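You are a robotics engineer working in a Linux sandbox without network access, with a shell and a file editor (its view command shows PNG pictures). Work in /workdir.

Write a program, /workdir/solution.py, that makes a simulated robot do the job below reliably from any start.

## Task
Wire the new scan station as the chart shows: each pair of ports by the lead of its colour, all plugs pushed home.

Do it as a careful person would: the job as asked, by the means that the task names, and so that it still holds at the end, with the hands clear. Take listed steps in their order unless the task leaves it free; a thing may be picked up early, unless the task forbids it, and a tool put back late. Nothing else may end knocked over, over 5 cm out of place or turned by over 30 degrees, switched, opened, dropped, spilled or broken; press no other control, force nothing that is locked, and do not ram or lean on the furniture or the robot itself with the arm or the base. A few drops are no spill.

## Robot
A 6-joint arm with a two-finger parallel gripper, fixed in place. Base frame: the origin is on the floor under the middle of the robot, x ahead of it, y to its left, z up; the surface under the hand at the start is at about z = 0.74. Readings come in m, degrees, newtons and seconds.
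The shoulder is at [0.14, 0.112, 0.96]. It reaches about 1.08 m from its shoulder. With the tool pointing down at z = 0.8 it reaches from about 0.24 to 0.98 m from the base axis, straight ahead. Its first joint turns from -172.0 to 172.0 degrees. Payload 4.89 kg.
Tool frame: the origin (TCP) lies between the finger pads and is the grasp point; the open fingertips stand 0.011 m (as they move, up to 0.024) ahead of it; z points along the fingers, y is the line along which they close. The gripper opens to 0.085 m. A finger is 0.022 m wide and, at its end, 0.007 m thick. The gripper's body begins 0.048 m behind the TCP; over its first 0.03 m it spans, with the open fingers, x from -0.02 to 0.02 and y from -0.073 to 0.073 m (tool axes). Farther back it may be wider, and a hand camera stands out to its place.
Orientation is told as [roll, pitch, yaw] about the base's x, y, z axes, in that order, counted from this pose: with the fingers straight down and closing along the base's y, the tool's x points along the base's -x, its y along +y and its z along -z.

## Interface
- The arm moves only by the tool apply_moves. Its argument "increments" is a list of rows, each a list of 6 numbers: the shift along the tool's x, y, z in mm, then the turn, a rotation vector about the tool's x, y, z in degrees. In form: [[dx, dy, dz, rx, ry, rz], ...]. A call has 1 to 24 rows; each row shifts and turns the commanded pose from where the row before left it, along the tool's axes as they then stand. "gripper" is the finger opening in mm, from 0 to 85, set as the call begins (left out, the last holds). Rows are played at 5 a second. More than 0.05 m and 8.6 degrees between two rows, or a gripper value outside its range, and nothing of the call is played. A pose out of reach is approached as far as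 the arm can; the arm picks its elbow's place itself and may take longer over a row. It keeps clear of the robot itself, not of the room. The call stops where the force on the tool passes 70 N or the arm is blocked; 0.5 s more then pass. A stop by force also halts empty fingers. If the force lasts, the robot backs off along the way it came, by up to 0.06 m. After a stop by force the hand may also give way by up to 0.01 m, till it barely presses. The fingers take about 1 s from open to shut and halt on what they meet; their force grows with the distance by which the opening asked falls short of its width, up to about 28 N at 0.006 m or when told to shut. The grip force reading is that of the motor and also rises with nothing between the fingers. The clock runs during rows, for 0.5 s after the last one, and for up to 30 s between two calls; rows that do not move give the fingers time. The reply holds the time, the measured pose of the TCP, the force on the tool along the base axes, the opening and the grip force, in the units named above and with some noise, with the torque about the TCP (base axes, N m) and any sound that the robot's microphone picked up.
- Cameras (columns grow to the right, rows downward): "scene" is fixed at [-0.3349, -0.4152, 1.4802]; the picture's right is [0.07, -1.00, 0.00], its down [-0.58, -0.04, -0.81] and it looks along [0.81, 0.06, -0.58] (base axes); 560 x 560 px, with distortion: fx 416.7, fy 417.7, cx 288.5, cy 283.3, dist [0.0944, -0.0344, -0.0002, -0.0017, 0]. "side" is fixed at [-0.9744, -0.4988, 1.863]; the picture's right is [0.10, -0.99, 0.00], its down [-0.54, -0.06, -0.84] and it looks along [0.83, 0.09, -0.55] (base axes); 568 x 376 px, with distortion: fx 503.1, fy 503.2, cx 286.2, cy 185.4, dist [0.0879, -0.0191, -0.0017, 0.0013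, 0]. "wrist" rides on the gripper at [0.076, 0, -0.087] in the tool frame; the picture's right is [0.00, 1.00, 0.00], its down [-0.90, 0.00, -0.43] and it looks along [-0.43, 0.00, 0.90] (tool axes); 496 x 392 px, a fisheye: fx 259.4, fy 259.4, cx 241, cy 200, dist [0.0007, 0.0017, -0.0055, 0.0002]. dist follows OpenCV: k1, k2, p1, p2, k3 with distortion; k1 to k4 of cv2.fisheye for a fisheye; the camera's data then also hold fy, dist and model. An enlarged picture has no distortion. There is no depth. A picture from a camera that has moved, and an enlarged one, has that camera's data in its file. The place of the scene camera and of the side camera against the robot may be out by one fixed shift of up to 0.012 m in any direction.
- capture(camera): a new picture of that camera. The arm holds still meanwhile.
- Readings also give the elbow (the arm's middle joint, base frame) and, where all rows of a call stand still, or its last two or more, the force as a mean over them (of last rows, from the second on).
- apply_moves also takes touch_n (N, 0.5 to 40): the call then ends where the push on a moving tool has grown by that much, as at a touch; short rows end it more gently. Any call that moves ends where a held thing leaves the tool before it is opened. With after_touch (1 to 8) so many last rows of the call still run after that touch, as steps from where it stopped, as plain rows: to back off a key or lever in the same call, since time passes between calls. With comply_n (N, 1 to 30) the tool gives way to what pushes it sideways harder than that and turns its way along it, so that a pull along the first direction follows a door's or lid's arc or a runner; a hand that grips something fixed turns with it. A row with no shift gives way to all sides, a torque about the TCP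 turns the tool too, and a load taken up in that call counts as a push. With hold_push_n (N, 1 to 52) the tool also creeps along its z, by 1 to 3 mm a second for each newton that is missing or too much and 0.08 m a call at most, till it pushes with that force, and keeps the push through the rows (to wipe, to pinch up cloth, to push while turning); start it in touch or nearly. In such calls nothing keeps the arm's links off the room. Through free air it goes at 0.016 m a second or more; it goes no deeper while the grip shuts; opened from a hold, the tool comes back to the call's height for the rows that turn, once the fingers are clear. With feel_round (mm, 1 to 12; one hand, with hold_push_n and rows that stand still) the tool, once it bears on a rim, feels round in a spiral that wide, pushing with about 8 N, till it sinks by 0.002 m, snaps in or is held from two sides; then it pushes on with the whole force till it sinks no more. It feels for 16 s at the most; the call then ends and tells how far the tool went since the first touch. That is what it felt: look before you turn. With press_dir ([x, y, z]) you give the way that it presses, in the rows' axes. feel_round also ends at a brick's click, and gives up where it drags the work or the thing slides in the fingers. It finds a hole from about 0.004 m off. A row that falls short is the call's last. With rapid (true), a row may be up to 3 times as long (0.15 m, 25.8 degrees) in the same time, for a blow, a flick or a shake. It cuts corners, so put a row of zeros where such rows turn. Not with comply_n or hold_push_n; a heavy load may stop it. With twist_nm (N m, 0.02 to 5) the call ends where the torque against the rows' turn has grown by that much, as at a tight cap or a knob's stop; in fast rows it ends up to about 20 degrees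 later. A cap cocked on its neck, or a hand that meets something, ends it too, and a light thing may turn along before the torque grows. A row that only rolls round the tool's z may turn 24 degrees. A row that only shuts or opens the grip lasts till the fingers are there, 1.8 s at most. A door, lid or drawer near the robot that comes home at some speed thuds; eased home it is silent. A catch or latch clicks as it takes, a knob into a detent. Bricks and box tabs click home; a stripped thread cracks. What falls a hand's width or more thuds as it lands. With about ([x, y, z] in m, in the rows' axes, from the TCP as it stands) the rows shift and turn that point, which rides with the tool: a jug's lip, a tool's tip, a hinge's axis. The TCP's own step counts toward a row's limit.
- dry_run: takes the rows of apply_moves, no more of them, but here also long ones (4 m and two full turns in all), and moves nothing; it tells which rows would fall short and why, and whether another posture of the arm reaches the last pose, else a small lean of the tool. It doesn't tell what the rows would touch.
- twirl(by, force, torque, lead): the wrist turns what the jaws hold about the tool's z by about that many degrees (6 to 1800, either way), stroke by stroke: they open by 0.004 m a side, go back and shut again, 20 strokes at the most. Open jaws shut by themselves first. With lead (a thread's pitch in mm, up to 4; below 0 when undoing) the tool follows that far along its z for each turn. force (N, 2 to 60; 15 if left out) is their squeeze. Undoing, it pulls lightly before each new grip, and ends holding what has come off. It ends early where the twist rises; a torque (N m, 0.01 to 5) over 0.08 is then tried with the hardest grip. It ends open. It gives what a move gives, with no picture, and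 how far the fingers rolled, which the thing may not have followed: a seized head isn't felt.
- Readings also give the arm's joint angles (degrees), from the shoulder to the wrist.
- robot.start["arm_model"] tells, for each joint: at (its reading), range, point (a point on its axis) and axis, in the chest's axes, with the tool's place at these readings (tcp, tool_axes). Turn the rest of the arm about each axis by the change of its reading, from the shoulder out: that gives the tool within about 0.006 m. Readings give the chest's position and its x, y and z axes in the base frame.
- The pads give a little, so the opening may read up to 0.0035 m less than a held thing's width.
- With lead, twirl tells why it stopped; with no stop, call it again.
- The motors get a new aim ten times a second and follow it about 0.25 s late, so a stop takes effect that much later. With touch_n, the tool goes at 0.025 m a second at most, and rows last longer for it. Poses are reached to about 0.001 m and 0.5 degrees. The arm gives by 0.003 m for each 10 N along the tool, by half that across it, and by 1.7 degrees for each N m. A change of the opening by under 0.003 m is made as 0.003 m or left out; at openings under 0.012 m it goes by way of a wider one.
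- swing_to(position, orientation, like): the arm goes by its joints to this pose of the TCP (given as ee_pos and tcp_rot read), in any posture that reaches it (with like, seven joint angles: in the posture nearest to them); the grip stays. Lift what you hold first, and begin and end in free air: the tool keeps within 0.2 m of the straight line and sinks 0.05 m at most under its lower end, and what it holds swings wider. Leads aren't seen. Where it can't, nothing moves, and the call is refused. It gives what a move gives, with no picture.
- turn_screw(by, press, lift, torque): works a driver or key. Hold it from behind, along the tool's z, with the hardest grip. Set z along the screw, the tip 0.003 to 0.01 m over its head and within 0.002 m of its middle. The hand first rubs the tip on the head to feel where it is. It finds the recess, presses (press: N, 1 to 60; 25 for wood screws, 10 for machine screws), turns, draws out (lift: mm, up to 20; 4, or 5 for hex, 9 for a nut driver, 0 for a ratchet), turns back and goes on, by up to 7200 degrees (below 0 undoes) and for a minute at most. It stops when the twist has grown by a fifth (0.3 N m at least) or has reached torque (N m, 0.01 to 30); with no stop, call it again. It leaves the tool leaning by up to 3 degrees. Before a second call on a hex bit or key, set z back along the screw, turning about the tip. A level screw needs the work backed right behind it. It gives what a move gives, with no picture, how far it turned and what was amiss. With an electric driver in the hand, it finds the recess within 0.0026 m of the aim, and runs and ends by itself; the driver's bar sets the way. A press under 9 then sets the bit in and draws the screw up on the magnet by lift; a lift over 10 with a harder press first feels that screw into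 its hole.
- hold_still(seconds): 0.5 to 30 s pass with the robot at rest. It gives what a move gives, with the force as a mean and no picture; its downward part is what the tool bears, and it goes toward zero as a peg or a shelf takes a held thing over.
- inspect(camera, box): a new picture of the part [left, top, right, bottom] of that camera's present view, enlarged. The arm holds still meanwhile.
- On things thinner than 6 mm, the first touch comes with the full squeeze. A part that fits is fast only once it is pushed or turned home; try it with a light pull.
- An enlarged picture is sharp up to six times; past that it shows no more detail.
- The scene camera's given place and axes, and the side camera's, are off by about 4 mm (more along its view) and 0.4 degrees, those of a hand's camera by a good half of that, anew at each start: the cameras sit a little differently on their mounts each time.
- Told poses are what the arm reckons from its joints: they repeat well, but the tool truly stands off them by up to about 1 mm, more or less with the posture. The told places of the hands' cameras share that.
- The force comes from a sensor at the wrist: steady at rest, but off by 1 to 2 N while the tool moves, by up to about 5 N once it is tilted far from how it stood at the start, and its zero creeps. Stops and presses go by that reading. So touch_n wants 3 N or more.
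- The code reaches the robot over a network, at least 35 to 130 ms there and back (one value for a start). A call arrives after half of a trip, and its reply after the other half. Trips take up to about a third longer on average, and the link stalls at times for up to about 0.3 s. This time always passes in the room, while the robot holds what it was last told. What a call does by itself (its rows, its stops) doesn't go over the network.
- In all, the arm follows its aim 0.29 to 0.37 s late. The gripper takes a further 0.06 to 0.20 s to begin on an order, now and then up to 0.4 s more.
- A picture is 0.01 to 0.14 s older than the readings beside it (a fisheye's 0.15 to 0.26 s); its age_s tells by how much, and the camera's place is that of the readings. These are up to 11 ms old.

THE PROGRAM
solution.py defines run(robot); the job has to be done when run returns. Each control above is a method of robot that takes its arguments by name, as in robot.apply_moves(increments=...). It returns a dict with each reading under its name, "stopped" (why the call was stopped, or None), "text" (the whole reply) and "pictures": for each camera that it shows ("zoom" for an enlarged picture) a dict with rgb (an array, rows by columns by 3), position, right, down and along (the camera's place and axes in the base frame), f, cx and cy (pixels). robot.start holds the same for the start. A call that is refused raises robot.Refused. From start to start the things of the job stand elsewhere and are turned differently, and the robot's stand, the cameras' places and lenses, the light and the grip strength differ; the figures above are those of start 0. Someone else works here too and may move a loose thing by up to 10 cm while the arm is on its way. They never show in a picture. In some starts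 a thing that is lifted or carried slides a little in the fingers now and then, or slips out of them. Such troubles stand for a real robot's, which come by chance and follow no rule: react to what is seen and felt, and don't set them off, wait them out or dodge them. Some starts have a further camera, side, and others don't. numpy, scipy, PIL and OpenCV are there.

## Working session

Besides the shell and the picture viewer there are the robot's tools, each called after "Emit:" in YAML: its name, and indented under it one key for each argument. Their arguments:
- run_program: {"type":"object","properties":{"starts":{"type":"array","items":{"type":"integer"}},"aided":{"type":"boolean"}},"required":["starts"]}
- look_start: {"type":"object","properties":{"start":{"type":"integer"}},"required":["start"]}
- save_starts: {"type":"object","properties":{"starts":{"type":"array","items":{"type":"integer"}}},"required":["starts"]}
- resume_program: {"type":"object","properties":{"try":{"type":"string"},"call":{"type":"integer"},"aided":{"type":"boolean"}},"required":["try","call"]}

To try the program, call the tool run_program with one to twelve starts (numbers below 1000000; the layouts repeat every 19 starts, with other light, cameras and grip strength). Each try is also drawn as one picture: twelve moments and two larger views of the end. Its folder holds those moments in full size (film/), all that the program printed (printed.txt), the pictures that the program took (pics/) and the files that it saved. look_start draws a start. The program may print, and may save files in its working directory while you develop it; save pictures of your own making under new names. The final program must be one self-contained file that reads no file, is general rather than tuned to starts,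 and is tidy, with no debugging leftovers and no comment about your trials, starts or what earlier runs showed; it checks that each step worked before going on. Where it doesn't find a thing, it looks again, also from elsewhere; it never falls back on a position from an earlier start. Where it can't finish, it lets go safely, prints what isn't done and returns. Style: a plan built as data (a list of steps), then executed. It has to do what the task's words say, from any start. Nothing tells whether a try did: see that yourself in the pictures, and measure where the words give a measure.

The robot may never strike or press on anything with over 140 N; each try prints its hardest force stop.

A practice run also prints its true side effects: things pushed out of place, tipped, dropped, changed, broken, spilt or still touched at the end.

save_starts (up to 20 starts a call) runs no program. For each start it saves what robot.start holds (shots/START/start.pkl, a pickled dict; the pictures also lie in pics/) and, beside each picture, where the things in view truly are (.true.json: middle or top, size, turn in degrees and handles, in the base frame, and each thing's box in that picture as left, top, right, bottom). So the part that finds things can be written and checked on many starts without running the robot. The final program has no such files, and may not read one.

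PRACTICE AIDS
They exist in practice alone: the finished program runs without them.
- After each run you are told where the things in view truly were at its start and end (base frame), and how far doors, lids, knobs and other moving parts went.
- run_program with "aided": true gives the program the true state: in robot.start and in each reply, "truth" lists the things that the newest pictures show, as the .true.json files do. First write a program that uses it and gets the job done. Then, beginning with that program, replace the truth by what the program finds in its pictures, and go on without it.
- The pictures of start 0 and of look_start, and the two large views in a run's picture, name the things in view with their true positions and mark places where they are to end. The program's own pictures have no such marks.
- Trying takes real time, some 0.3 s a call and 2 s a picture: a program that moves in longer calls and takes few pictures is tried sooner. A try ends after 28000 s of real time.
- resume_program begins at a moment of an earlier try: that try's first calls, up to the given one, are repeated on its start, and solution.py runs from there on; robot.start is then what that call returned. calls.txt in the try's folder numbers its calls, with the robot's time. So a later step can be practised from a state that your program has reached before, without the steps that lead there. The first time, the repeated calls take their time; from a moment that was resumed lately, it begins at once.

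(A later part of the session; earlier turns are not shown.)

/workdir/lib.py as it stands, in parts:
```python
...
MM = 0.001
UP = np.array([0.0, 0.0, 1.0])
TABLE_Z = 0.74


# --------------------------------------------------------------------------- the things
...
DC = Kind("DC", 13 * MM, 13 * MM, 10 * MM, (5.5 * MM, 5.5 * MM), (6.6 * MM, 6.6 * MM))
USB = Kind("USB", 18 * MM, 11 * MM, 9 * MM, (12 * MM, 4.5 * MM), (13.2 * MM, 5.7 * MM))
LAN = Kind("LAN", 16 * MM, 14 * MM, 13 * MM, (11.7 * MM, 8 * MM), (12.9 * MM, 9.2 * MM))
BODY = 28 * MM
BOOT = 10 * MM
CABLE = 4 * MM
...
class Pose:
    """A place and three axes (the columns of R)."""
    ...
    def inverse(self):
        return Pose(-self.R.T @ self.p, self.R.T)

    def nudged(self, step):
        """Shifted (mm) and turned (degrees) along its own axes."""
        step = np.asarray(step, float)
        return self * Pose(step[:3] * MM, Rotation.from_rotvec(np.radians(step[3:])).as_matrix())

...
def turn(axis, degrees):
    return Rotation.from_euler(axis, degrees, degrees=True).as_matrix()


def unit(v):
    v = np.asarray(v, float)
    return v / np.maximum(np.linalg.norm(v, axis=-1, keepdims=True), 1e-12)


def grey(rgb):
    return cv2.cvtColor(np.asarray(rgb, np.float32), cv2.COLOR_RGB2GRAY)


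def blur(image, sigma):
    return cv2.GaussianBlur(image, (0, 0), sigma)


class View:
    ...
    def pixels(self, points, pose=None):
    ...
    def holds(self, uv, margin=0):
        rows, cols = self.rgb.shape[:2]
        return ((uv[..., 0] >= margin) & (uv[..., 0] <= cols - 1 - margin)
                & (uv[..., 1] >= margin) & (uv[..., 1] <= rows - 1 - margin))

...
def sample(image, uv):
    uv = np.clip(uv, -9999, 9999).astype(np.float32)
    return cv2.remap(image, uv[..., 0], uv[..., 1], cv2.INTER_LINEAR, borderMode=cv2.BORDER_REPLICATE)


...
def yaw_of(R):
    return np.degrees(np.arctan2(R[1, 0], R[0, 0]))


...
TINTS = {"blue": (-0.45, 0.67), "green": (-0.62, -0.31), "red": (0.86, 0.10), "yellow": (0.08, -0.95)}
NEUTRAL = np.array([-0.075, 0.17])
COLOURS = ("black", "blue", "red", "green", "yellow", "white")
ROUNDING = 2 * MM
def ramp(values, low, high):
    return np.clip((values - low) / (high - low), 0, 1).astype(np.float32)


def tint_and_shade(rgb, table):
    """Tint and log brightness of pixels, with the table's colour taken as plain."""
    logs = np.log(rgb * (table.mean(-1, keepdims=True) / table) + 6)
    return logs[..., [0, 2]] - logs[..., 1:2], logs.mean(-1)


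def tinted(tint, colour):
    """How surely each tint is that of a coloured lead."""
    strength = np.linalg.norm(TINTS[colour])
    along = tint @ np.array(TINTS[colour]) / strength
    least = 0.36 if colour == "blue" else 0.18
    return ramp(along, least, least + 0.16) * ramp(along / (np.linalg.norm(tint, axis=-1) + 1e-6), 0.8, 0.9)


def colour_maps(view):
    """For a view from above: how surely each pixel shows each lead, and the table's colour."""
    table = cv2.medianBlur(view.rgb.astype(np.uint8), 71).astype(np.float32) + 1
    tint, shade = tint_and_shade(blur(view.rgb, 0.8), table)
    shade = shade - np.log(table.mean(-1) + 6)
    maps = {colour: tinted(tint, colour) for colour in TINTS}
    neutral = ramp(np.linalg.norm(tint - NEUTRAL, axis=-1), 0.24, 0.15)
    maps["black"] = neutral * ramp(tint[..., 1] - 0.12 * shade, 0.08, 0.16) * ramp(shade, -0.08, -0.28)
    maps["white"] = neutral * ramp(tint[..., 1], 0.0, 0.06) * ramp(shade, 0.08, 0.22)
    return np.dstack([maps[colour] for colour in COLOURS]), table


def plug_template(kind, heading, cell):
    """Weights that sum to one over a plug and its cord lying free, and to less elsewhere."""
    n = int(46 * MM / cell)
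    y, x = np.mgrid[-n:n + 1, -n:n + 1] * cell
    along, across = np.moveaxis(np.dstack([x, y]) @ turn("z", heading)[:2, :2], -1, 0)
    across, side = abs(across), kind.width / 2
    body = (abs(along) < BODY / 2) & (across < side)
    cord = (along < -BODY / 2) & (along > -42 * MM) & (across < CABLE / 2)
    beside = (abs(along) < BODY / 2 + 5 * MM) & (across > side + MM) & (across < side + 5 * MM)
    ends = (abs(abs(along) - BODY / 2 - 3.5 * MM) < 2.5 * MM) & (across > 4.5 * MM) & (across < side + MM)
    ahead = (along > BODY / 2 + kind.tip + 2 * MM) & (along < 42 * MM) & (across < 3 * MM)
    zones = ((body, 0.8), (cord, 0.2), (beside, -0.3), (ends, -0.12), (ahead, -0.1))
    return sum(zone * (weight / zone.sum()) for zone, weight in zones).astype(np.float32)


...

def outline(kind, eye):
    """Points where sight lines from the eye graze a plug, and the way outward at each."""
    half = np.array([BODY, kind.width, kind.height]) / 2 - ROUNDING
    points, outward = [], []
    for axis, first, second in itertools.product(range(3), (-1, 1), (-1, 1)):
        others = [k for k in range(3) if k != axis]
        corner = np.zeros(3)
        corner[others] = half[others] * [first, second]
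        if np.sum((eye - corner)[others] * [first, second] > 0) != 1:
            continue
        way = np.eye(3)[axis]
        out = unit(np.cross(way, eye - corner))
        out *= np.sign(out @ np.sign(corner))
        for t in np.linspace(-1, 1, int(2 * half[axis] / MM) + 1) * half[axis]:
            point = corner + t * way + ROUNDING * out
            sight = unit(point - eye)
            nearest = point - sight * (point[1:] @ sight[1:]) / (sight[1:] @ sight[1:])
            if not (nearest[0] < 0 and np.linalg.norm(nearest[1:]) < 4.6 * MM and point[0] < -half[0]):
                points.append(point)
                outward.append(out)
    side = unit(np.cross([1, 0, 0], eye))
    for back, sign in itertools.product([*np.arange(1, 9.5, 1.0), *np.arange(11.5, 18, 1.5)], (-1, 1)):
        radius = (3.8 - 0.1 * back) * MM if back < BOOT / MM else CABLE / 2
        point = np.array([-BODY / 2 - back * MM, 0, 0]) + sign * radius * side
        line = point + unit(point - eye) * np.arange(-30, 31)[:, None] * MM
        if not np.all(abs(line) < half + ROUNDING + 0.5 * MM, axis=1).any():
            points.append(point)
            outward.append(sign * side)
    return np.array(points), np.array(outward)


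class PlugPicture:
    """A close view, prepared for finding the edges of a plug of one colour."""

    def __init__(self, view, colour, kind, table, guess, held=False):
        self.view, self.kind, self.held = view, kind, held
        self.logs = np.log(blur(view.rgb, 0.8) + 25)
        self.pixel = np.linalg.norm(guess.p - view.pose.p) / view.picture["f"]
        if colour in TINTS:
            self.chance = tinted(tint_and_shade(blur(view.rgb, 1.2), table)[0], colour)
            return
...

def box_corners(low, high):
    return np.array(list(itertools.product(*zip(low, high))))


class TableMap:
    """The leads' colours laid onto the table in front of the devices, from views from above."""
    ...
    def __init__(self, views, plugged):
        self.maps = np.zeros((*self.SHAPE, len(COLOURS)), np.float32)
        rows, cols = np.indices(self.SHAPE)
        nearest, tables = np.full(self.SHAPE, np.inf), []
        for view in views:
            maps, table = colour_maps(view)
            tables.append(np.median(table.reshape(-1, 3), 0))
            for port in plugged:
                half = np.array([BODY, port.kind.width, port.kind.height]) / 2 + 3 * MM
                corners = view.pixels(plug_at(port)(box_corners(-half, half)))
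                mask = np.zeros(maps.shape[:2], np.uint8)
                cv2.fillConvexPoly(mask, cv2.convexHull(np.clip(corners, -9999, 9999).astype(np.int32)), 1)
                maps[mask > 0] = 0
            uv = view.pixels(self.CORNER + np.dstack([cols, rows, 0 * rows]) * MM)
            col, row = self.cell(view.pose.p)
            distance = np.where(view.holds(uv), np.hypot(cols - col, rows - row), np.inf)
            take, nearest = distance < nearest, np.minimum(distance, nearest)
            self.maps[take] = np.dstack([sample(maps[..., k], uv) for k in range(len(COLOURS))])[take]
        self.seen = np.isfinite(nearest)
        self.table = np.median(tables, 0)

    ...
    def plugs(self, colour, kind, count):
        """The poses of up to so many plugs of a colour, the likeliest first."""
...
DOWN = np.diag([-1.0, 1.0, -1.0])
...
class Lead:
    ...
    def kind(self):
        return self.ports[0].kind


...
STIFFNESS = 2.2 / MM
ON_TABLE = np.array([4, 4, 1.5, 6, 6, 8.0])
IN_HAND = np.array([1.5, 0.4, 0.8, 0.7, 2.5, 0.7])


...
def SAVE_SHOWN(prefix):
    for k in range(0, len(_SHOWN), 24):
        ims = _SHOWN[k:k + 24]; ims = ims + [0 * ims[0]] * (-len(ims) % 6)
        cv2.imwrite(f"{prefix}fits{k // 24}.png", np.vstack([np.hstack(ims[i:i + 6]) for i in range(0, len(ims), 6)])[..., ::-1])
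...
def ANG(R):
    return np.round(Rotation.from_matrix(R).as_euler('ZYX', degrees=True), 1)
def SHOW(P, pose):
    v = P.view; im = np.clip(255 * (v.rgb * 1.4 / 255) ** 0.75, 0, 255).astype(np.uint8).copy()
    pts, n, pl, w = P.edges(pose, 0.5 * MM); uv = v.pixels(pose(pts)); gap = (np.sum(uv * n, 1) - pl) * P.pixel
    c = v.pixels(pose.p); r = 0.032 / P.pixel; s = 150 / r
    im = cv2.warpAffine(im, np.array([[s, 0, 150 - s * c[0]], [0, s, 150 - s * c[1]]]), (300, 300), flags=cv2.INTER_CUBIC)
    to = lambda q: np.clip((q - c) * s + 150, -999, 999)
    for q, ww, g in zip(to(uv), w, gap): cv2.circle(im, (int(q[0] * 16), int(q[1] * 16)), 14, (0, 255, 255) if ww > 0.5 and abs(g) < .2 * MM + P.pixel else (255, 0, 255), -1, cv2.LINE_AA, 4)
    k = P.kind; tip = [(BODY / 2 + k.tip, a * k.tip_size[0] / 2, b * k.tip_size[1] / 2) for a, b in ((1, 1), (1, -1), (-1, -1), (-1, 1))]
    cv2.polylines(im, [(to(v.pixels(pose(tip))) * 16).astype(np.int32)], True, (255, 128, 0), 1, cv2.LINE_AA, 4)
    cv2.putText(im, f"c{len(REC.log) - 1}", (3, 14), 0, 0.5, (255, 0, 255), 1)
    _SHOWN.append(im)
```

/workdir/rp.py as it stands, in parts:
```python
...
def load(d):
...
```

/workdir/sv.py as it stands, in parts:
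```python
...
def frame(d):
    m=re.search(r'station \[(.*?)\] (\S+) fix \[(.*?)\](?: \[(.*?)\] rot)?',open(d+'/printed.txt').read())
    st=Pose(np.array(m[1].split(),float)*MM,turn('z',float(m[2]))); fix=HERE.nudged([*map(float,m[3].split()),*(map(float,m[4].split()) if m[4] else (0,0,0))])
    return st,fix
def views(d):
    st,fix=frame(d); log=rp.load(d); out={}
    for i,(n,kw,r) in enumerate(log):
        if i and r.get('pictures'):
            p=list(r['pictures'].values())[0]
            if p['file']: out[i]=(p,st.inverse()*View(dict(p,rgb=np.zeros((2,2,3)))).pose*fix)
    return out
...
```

View /workdir/tmp/a.png

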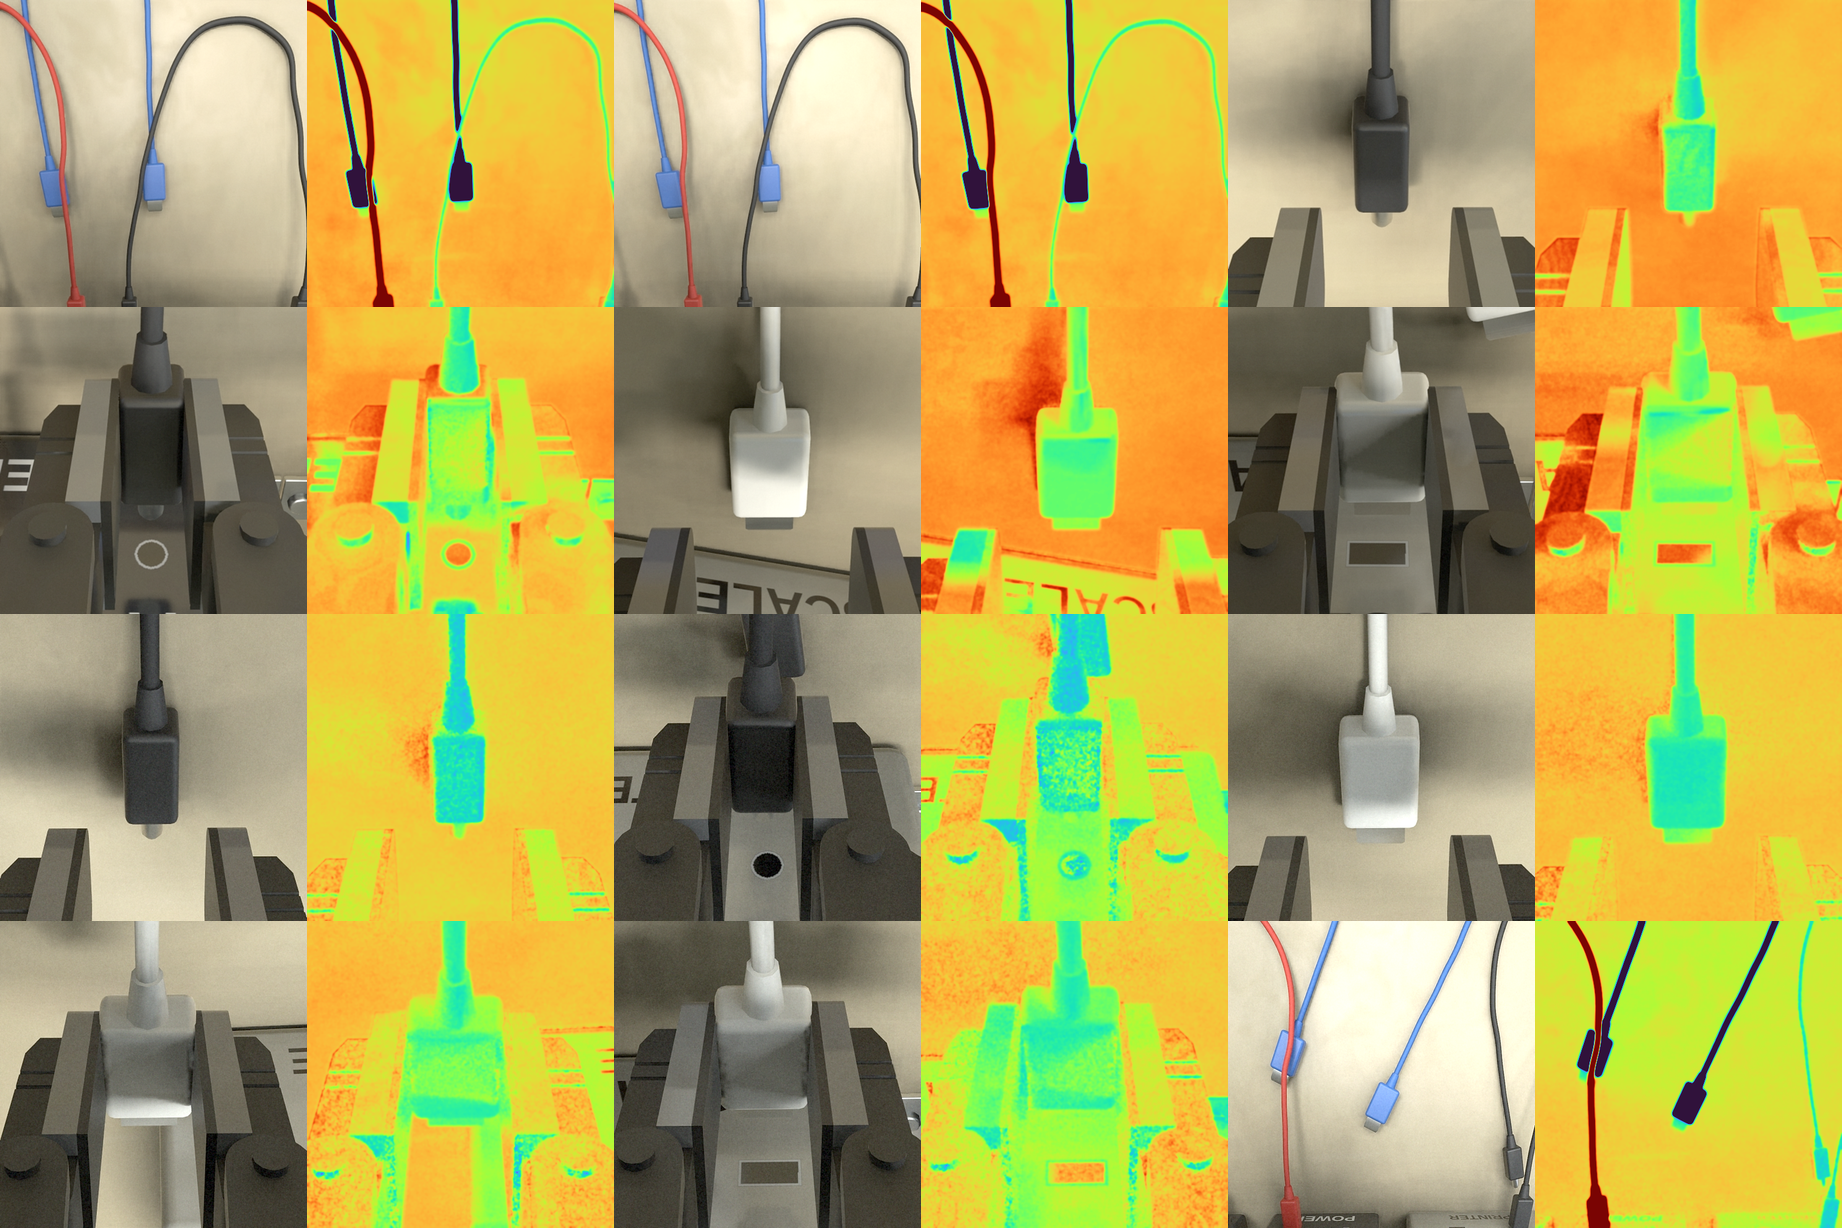

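```bash
cd /workdir && python3 - <<'EOF'
s=open('src/d_plugs.py').read()
a=s.index('def colour_maps'); b=s.index('def plug_template')
s=s[:a]+'''def colour_maps(view):
    """For a view from above: how surely each pixel shows each lead, and the table's colour."""
    rgb = blur(view.rgb, 0.8)
    top = np.zeros(rgb.shape[:2], np.uint8)
    x = np.clip(view.pose.p[0] + np.array([-0.4, 0.4]), *TABLE_X)
    corners = view.pixels([(x[i], TABLE_Y[j], 0) for i, j in ((0, 0), (1, 0), (1, 1), (0, 1))])
    cv2.fillConvexPoly(top, np.clip(corners, -9999, 9999).astype(np.int32), 1)
    overall = np.median(rgb[top > 0], 0) + 1
    tint, _ = tint_and_shade(rgb, overall)
    bare = top * (np.linalg.norm(tint, axis=-1) < 0.2) * (tint @ unit(NEUTRAL) < 0.09)
    bare = cv2.erode(cv2.medianBlur(bare, 3), np.ones((3, 3), np.uint8)).astype(np.float32)[..., None]
    sums = blur(np.dstack([rgb * bare, bare]), 7 * MM * view.picture["f"] / view.pose.p[2])
    table = (sums[..., :3] + 0.01 * overall) / (sums[..., 3:] + 0.01)
    tint, shade = tint_and_shade(rgb, table)
    shade = shade - np.log(table.mean(-1) + 6)
    maps = {colour: tinted(tint, colour) for colour in TINTS}
    neutral = ramp(np.linalg.norm(tint - NEUTRAL, axis=-1), 0.24, 0.15)
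    neutral *= 1 - cv2.dilate(maps["blue"], np.ones((5, 5), np.uint8))
    maps["black"] = neutral * ramp(tint[..., 1] - 0.12 * shade, 0.08, 0.16) * ramp(shade, -0.08, -0.28)
    maps["white"] = neutral * ramp(tint[..., 1], 0.0, 0.06) * ramp(shade, 0.08, 0.22)
    return np.dstack([maps[colour] for colour in COLOURS]), overall


'''+s[b:]
a=s.index('def outline')
s=s[:a]+'''def outline(kind, eye):
    """Points where sight lines from the eye graze a plug, and the way outward at each."""
    half = np.array([BODY, kind.width, kind.height]) / 2 - ROUNDING
    marks = []
    for axis, first, second in itertools.product(range(3), (-1, 1), (-1, 1)):
        others = [k for k in range(3) if k != axis]
        corner = np.zeros(3)
        corner[others] = half[others] * [first, second]
        if np.sum((eye - corner)[others] * [first, second] > 0) == 1:
            way = np.eye(3)[axis]
            out = unit(np.cross(way, eye - corner))
            out *= np.sign(out @ np.sign(corner))
            marks += [(corner + t * half[axis] * way + ROUNDING * out, out)
                      for t in np.linspace(-1, 1, int(2 * half[axis] / MM) + 1)]
    for corner in box_corners(-half, half):
        side = unit(np.cross([1, 0, 0], eye - corner))
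        for angle in np.radians(np.arange(11.25, 360, 22.5)):
            out = np.cos(angle) * side + np.sin(angle) * unit(np.cross(side, eye - corner))
            if np.all(out * corner > 0):
                marks.append((corner + ROUNDING * out, out))

    def behind_boot(point):
        sight = unit(point - eye)
        nearest = point - sight * (point[1:] @ sight[1:]) / (sight[1:] @ sight[1:])
        return point[0] < -half[0] and nearest[0] < 0 and np.linalg.norm(nearest[1:]) < 4.0 * MM

    marks = [mark for mark in marks if not behind_boot(mark[0])]
    side = unit(np.cross([1, 0, 0], eye))
    for back, sign in itertools.product([*np.arange(1, 9.5, 1.0), *np.arange(11.5, 18, 1.5)], (-1, 1)):
        radius = (3.8 - 0.1 * back) * MM if back < BOOT / MM else CABLE / 2
        point = np.array([-BODY / 2 - back * MM, 0, 0]) + sign * radius * side
        line = point + unit(point - eye) * np.arange(-30, 31)[:, None] * MM
        if not np.all(abs(line) < half + ROUNDING + 0.5 * MM, axis=1).any():
            marks.append((point, sign * side))
    return np.array(marks).transpose(1, 0, 2)


class PlugPicture:
    """A close view, prepared for finding the edges of a plug of one colour."""
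    STEP = 0.1 * MM

    def __init__(self, view, colour, kind, table, held=False):
        self.view, self.colour, self.kind, self.held = view, colour, kind, held
        self.rgb = blur(view.rgb, 0.7)
        tint = tint_and_shade(blur(view.rgb, 1.2), table)[0]
        self.chance = tinted(tint, colour) if colour in TINTS else (tint @ NEUTRAL / (NEUTRAL @ NEUTRAL))

    def edges(self, pose, reach):
        """Looks across the outline of a plug at this pose, as far as reach to either side.

        Returns how far each outline point moves outward (m) per mm and degree of a nudge,
        and along each line both how much it looks like the plug's edge and the raw slope.
        """
        view = self.view
        points, outward = outline(self.kind, pose.inverse()(view.pose.p))
        if self.held:
            free = (abs(outward[:, 1]) < 0.75) | (points[:, 0] < -BODY / 2)
            points, outward = points[free], outward[free]
        uv = view.pixels(pose(points))
        normal = (view.pixels(pose(points + outward * self.STEP)) - uv)
        pixel = self.STEP / np.linalg.norm(normal, axis=1).mean()
        motion = np.stack([np.sum((view.pixels(pose.nudged(nudge)(points)) - uv) * normal, 1)
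                           for nudge in np.eye(6)], 1) * self.STEP / np.sum(normal ** 2, 1)[:, None]
        lines = uv[:, None] + normal[:, None] * np.arange(-int(reach / self.STEP), int(reach / self.STEP) + 1)[:, None]
        asides = [normal[:, None, ::-1] * [k, -k] for k in range(-4, 5, 2)]
        rgb, chance = (np.mean([sample(image, lines + aside) for aside in asides], 0)
                       for image in (self.rgb, self.chance.astype(np.float32)))
        sharp, soft = max(0.5 * pixel / self.STEP, 0.7), max(3 * pixel, 0.6 * MM) / self.STEP
        slope = (ndimage.gaussian_filter1d(rgb, sharp, 1, order=1, mode="nearest")
                 - ndimage.gaussian_filter1d(rgb, soft, 1, order=1, mode="nearest"))
        level = ndimage.gaussian_filter1d(rgb.mean(-1), soft, 1, mode="nearest") + 15
        size = np.linalg.norm(slope, axis=2)
        contrast = size / level * pixel / self.STEP
        drop = -2.5 * soft * ndimage.gaussian_filter1d(chance, soft, 1, order=1, mode="nearest")
        if self.colour in TINTS:
            likeness = ramp(drop, 0.1, 0.5)
        else:
            expected = slope.mean(-1) * (1 if self.colour == "black" else -1) > 0
            likeness = np.where(expected, 1, 0.35 if self.colour == "black" else 0.6) * (0.7 + 0.3 * ramp(drop, 0, 0.5))
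        crest = size / (ndimage.maximum_filter1d(size, 2 * int(0.6 * soft) + 1, 1) + 1e-6)
        self.drawn = uv, pixel
        return motion, likeness * crest * contrast / (contrast + 0.025) * view.holds(lines, 2), size


@dataclass(frozen=True)
class Doubt:
    """By how much a pose is usually out and at the most, as three shifts (mm) and turns (degrees)."""
    usual: tuple
    most: tuple


ON_TABLE = Doubt((3, 3, 0.5, 2, 1.2, 5), (6, 4.5, 5, 18, 16, 9))
IN_HAND = Doubt((0.7, 0.5, 0.5, 1, 1.5, 0.8), (9, 1.5, 5, 18, 14, 3))


def fit_plug(pictures, prior, doubt):
    """Fits a plug's pose to its outline, first over grids of nudges and then finely.

    Returns the pose and, for each picture, the share of the outline that lies on an edge.
    """
    step, cell = np.zeros(6), PlugPicture.STEP

    def unusual(x):
        return np.log1p((x / doubt.usual) ** 2)

    for axes, counts, share in (((1, 5, 3), (31, 19, 7), 1), ((0, 2, 4), (45, 17, 17), 1),
                                ((1, 5, 3), (15, 11, 7), 0.3), ((0, 2, 4), (21, 13, 13), 0.25)):
        found = [picture.edges(prior.nudged(step), 12 * MM * share) for picture in pictures]
        motion, likeness = (np.concatenate([edges[k] for edges in found]) for k in (0, 1))
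        likeness = ndimage.maximum_filter1d(likeness, 5 if share == 1 else 2, 1)
        nudges = np.zeros((np.prod(counts), 6))
        nudges[:, axes] = list(itertools.product(*[np.linspace(-share, share, count) * doubt.most[axis]
                                                   for axis, count in zip(axes, counts)]))
        places = np.clip(np.rint(nudges @ motion.T / cell).astype(int) + likeness.shape[1] // 2, 0, likeness.shape[1] - 1)
        scores = likeness[np.arange(len(motion)), places].sum(1) - 0.8 * unusual(step + nudges).sum(1)
        step = step + nudges[np.argmax(scores)]
    for _ in range(2):
        found = [picture.edges(prior.nudged(step), 2.5 * MM) for picture in pictures]
        motion, likeness, size = (np.concatenate([edges[k] for edges in found]) for k in range(3))
        offsets = np.arange(likeness.shape[1]) - likeness.shape[1] // 2
        best = np.clip(np.argmax(likeness * np.exp(-0.5 * (offsets / 5) ** 2), 1), 1, len(offsets) - 2)
        each = np.arange(len(best))
        before, here, after = (size[each, best + k] for k in (-1, 0, 1))
        gaps = (offsets[best] + np.clip(0.5 * (before - after) / np.minimum(before - 2 * here + after, -1e-6), -1, 1)) * cell
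        weights = ramp(likeness[each, best], 0.1, 0.5)

        def misfit(x):
            miss = (motion @ x - gaps) / (0.2 * MM)
            return np.r_[0.6 * weights * np.sign(miss) * np.sqrt(np.log1p(miss ** 2)),
                         np.sign(step + x) * np.sqrt(unusual(step + x))]

        nudge = least_squares(misfit, np.zeros(6), max_nfev=30).x
        step = step + nudge
    fitting = weights * (abs(motion @ nudge - gaps) < 0.45 * MM)
    parts = np.split(fitting, np.cumsum([len(edges[0]) for edges in found])[:-1])
    for picture, part in zip(pictures, parts): picture.part = part
    return prior.nudged(step), [part.mean() for part in parts]
'''
open('src/d_plugs.py','w').write(s)
s=open('src/a_base.py').read()
s=s.replace('''TABLE_Z = 0.74
''','''TABLE_Z = 0.74
TABLE_X, TABLE_Y = (-0.62, 0.68), (-0.342, -0.003)
''').replace('''def grey(rgb)''','''def box_corners(low, high):
    return np.array(list(itertools.product(*zip(low, high))))


def grey(rgb)''')
open('src/a_base.py','w').write(s)
s=open('src/e_table.py').read()
s=s.replace('''def box_corners(low, high):
    return np.array(list(itertools.product(*zip(low, high))))


''','').replace("tables.append(np.median(table.reshape(-1, 3), 0))","tables.append(table)")
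open('src/e_table.py','w').write(s)
s=open('src/m_main.py').read()
s=s.replace('''ON_TABLE = np.array([4, 4, 1.5, 6, 6, 8.0])
IN_HAND = np.array([1.5, 0.4, 0.8, 0.7, 2.5, 0.7])
''','')
open('src/m_main.py','w').write(s)
s=open('src/z_debug.py').read()
s=s.replace('''    pts, n, pl, w = P.edges(pose, 0.5 * MM); uv = v.pixels(pose(pts)); gap = (np.sum(uv * n, 1) - pl) * P.pixel
    c = v.pixels(pose.p); r = 0.032 / P.pixel''','''    uv, pixel = P.drawn
    c = v.pixels(pose.p); r = 0.032 / pixel''').replace('''    for q, ww, g in zip(to(uv), w, gap): cv2.circle(im, (int(q[0] * 16), int(q[1] * 16)), 14, (0, 255, 255) if ww > 0.5 and abs(g) < .2 * MM + P.pixel else''','''    for q, ww in zip(to(uv), P.part): cv2.circle(im, (int(q[0] * 16), int(q[1] * 16)), 14, (0, 255, 255) if ww > 0.5 else''').replace("def SHOW(P, pose):","def SHOW(P, pose, label=None):").replace('''f"c{len(REC.log) - 1}", (3, 14)''','''label or f"c{len(REC.log) - 1}", (3, 14)''')
open('src/z_debug.py','w').write(s)
EOF
cat src/[a-z]_*.py > lib.py
cat > t8.py <<'EOF'
# refit recorded picks offline
import sys,time,lib
from sv import *
lib.dbg=lambda *a:None
KIND=dict(black=DC,red=DC,blue=USB,green=USB,white=USB,yellow=LAN)
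only=sys.argv[1].split(',') if len(sys.argv)>1 else list(KIND)
np.set_printoptions(suppress=True,precision=2,linewidth=200)
for d in sys.argv[2:] or ['runs/008_start0','runs/008_start14']:
    A=views(d); log=rp.load(d); st,fix=frame(d)
    def tool(c):
        while 'ee_pos' not in log[c][2]: c-=1
        r=log[c][2]; return st.inverse()*Pose(np.array(r['ee_pos']),Rotation.from_euler('xyz',r['tcp_rot'],degrees=True).as_matrix()@DOWN)
    for line in open(d+'/printed.txt'):
        m=re.match(r'\[c(\d+) t\d+\] +(\S+) (.*)',line)
        if not m: continue
        c,w,rest=int(m[1]),m[2],m[3]
        if w=='==': col=rest.split()[0]; k=KIND[col]; continue
        if w not in('above','close','grip','held') or col not in only: continue
        t=time.time()
        if w=='above':
            p=np.array(re.match(r'\[(.*?)\]',rest)[1].split(),float)*MM
            v=view(A[c]); T=TableMap([v],{}); sp=T.plugs(col,k,4); g=min(sp,key=lambda q:np.linalg.norm(q.p-p))
            above=PlugPicture(v,col,k,T.table); plug,sup=fit_plug([above],g,ON_TABLE); SHOW(above,plug,f'c{c}'); print(d[-7:],col,c,w,plug.p/MM,ANG(plug.R),np.array(sup),round(time.time()-t,2))
        if w=='close':
            close=PlugPicture(view(A[c]),col,k,T.table); flat=Pose(np.array([*plug.p[:2],k.height/2]),turn('z',yaw_of(plug.R)))
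            plug,sup=fit_plug([above,close],flat,ON_TABLE); SHOW(close,plug,f'c{c}'); print('    ',c,w,plug.p/MM,ANG(plug.R),np.array(sup),round(time.time()-t,2))
        if w=='grip':
            h=tool(c).inverse()*plug; ah=unit(h.R[:,0]*[1,0,1]); held=Pose(h.p*[1,0,1],np.array([ah,[0,1,0],np.cross(ah,[0,1,0])]).T)
        if w=='held':
            P=PlugPicture(view(A[c]),col,k,T.table,held=True); g=tool(c)*held; q,sup=fit_plug([P],g,IN_HAND); SHOW(P,q,f'c{c}'); ch=g.inverse()*q
            print('        ',c,w,ch.p/MM,ANG(ch.R),np.array(sup),'tip',(ch([BODY/2+k.tip,0,0])-[BODY/2+k.tip,0,0])/MM)
SAVE_SHOWN('tmp/')
EOF
python3 t8.py black,white
```

```text
_start0 black 125 above [-430.23  -55.05    5.96] [97.  -3.  -0.5] [1.] 0.36
     127 close [-430.17  -55.02    5.81] [96.8 -2.7 -2.3] [1.   0.21] 0.21
         132 held [ 0.27 -0.87  0.06] [0.2 1.7 0. ] [1.] tip [ 0.26 -0.76 -0.64]
         134 held [ 0.34 -0.93 -0.01] [ 0.3  0.9 -0.1] [0.94] tip [ 0.34 -0.8  -0.39]
_start0 black 147 above [-349.66  -45.24    6.24] [104.8  -0.8  -1.2] [0.97] 0.27
     149 close [-349.66  -45.11    5.89] [104.9  -2.3  -1. ] [0.97 0.54] 0.23
_start0 black 159 above [-349.7   -45.16    6.22] [104.8  -0.9  -1.3] [0.98] 0.27
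     161 close [-349.78  -45.4     8.75] [104.9  -4.6  -2.4] [0.98 0.32] 0.19
_start0 black 171 above [-349.77  -44.61    4.55] [104.9  -0.7  -0.8] [0.96] 0.28
     173 close [-349.79  -44.96    6.57] [104.7  -0.4  -1.3] [0.96 0.35] 0.2
_start0 white 276 above [462.47 -79.21  -0.07] [87.  -0.5  2.3] [1.] 0.31
     278 close [462.19 -79.58   4.85] [86.3 -1.7  0.6] [0.7  0.87] 0.23
         283 held [ 0.36 -0.87  0.15] [ 0.3  0.5 -0.4] [0.97] tip [ 0.36 -0.75 -0.03]
         285 held [ 0.06 -0.76  0.03] [ 0.2  0.2 -0.4] [0.99] tip [ 0.06 -0.66 -0.05]
         293 held [ 0.04 -0.85  0.  ] [ 0.3  0.2 -0.2] [0.98] tip [ 0.04 -0.74 -0.09]
         302 held [ 0.05 -0.64 -0.01] [ 0.4  0.6 -0.1] [1.] tip [ 0.05 -0.5  -0.24]
_start0 white 314 above [377.82 -61.29   0.86] [50.1 -0.4  5.3] [0.97] 0.3
     316 close [378.01 -62.05   5.  ] [50.1 -1.3  2. ] [0.92 0.88] 0.2
         322 held [11.6  -0.51  0.11] [ 1.4 -7.5 -0.1] [0.93] tip [11.4   0.05  3.1 ]
         324 held [11.16 -0.25  0.1 ] [ 1.6 -7.  -0. ] [0.99] tip [10.98  0.37  2.9 ]
start14 black 135 above [-381.98  -84.77    4.55] [81.7 -0.2  4. ] [0.98] 0.31
     137 close [-381.96  -84.21    4.43] [81.3 -6.8  2.4] [0.95 0.94] 0.19
start14 black 147 above [-381.75  -85.28    6.2 ] [81.7 -0.3  4.4] [0.98] 0.3
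     149 close [-381.98  -83.64    3.68] [ 81.2 -11.3   1.2] [0.87 0.94] 0.21
         154 held [0.19 0.3  0.05] [-0.  -0.1 -0. ] [0.53] tip [0.19 0.28 0.12]
         156 held [ 0.06  0.03 -0.01] [ 0.  -0.1 -0.1] [0.59] tip [0.06 0.04 0.04]
start14 black 166 above [-301.48  -96.72    3.26] [85.1 -1.4 -0. ] [1.] 0.28
     168 close [-301.65  -96.99    5.74] [85.3 -2.8  1. ] [1.   0.26] 0.19
         173 held [0.64 0.18 0.01] [-0.3  2.4 -0. ] [0.95] tip [ 0.62  0.07 -1.01]
         175 held [0.53 0.48 0.03] [-0.3  3.  -0. ] [0.93] tip [ 0.5   0.37 -1.23]
start14 white 334 above [411.78 -40.2    1.1 ] [105.5  -0.2   0.7] [1.] 0.29
     336 close [411.73 -40.98   5.66] [105.3   0.4  -0.9] [1. 1.] 0.21
         341 held [ 0.01 -0.1  -0.12] [ 0.   0.4 -0.3] [0.95] tip [ 0.01 -0.1  -0.28]
         343 held [ 0.18  0.07 -0.07] [ 0.1  0.8 -0.2] [0.99] tip [ 0.18  0.12 -0.38]
start14 white 355 above [332.99 -60.68   0.65] [97.5 -1.1 -0. ] [1.] 0.31
     357 close [332.85 -60.99   4.95] [97.4  0.2  0.1] [0.99 1.  ] 0.24
         362 held [0.52 0.2  0.24] [-0.1 -0.  -0.1] [0.97] tip [0.52 0.18 0.25]
         364 held [0.36 0.21 0.19] [0.2 0.  0.1] [0.99] tip [0.36 0.3  0.17]
```

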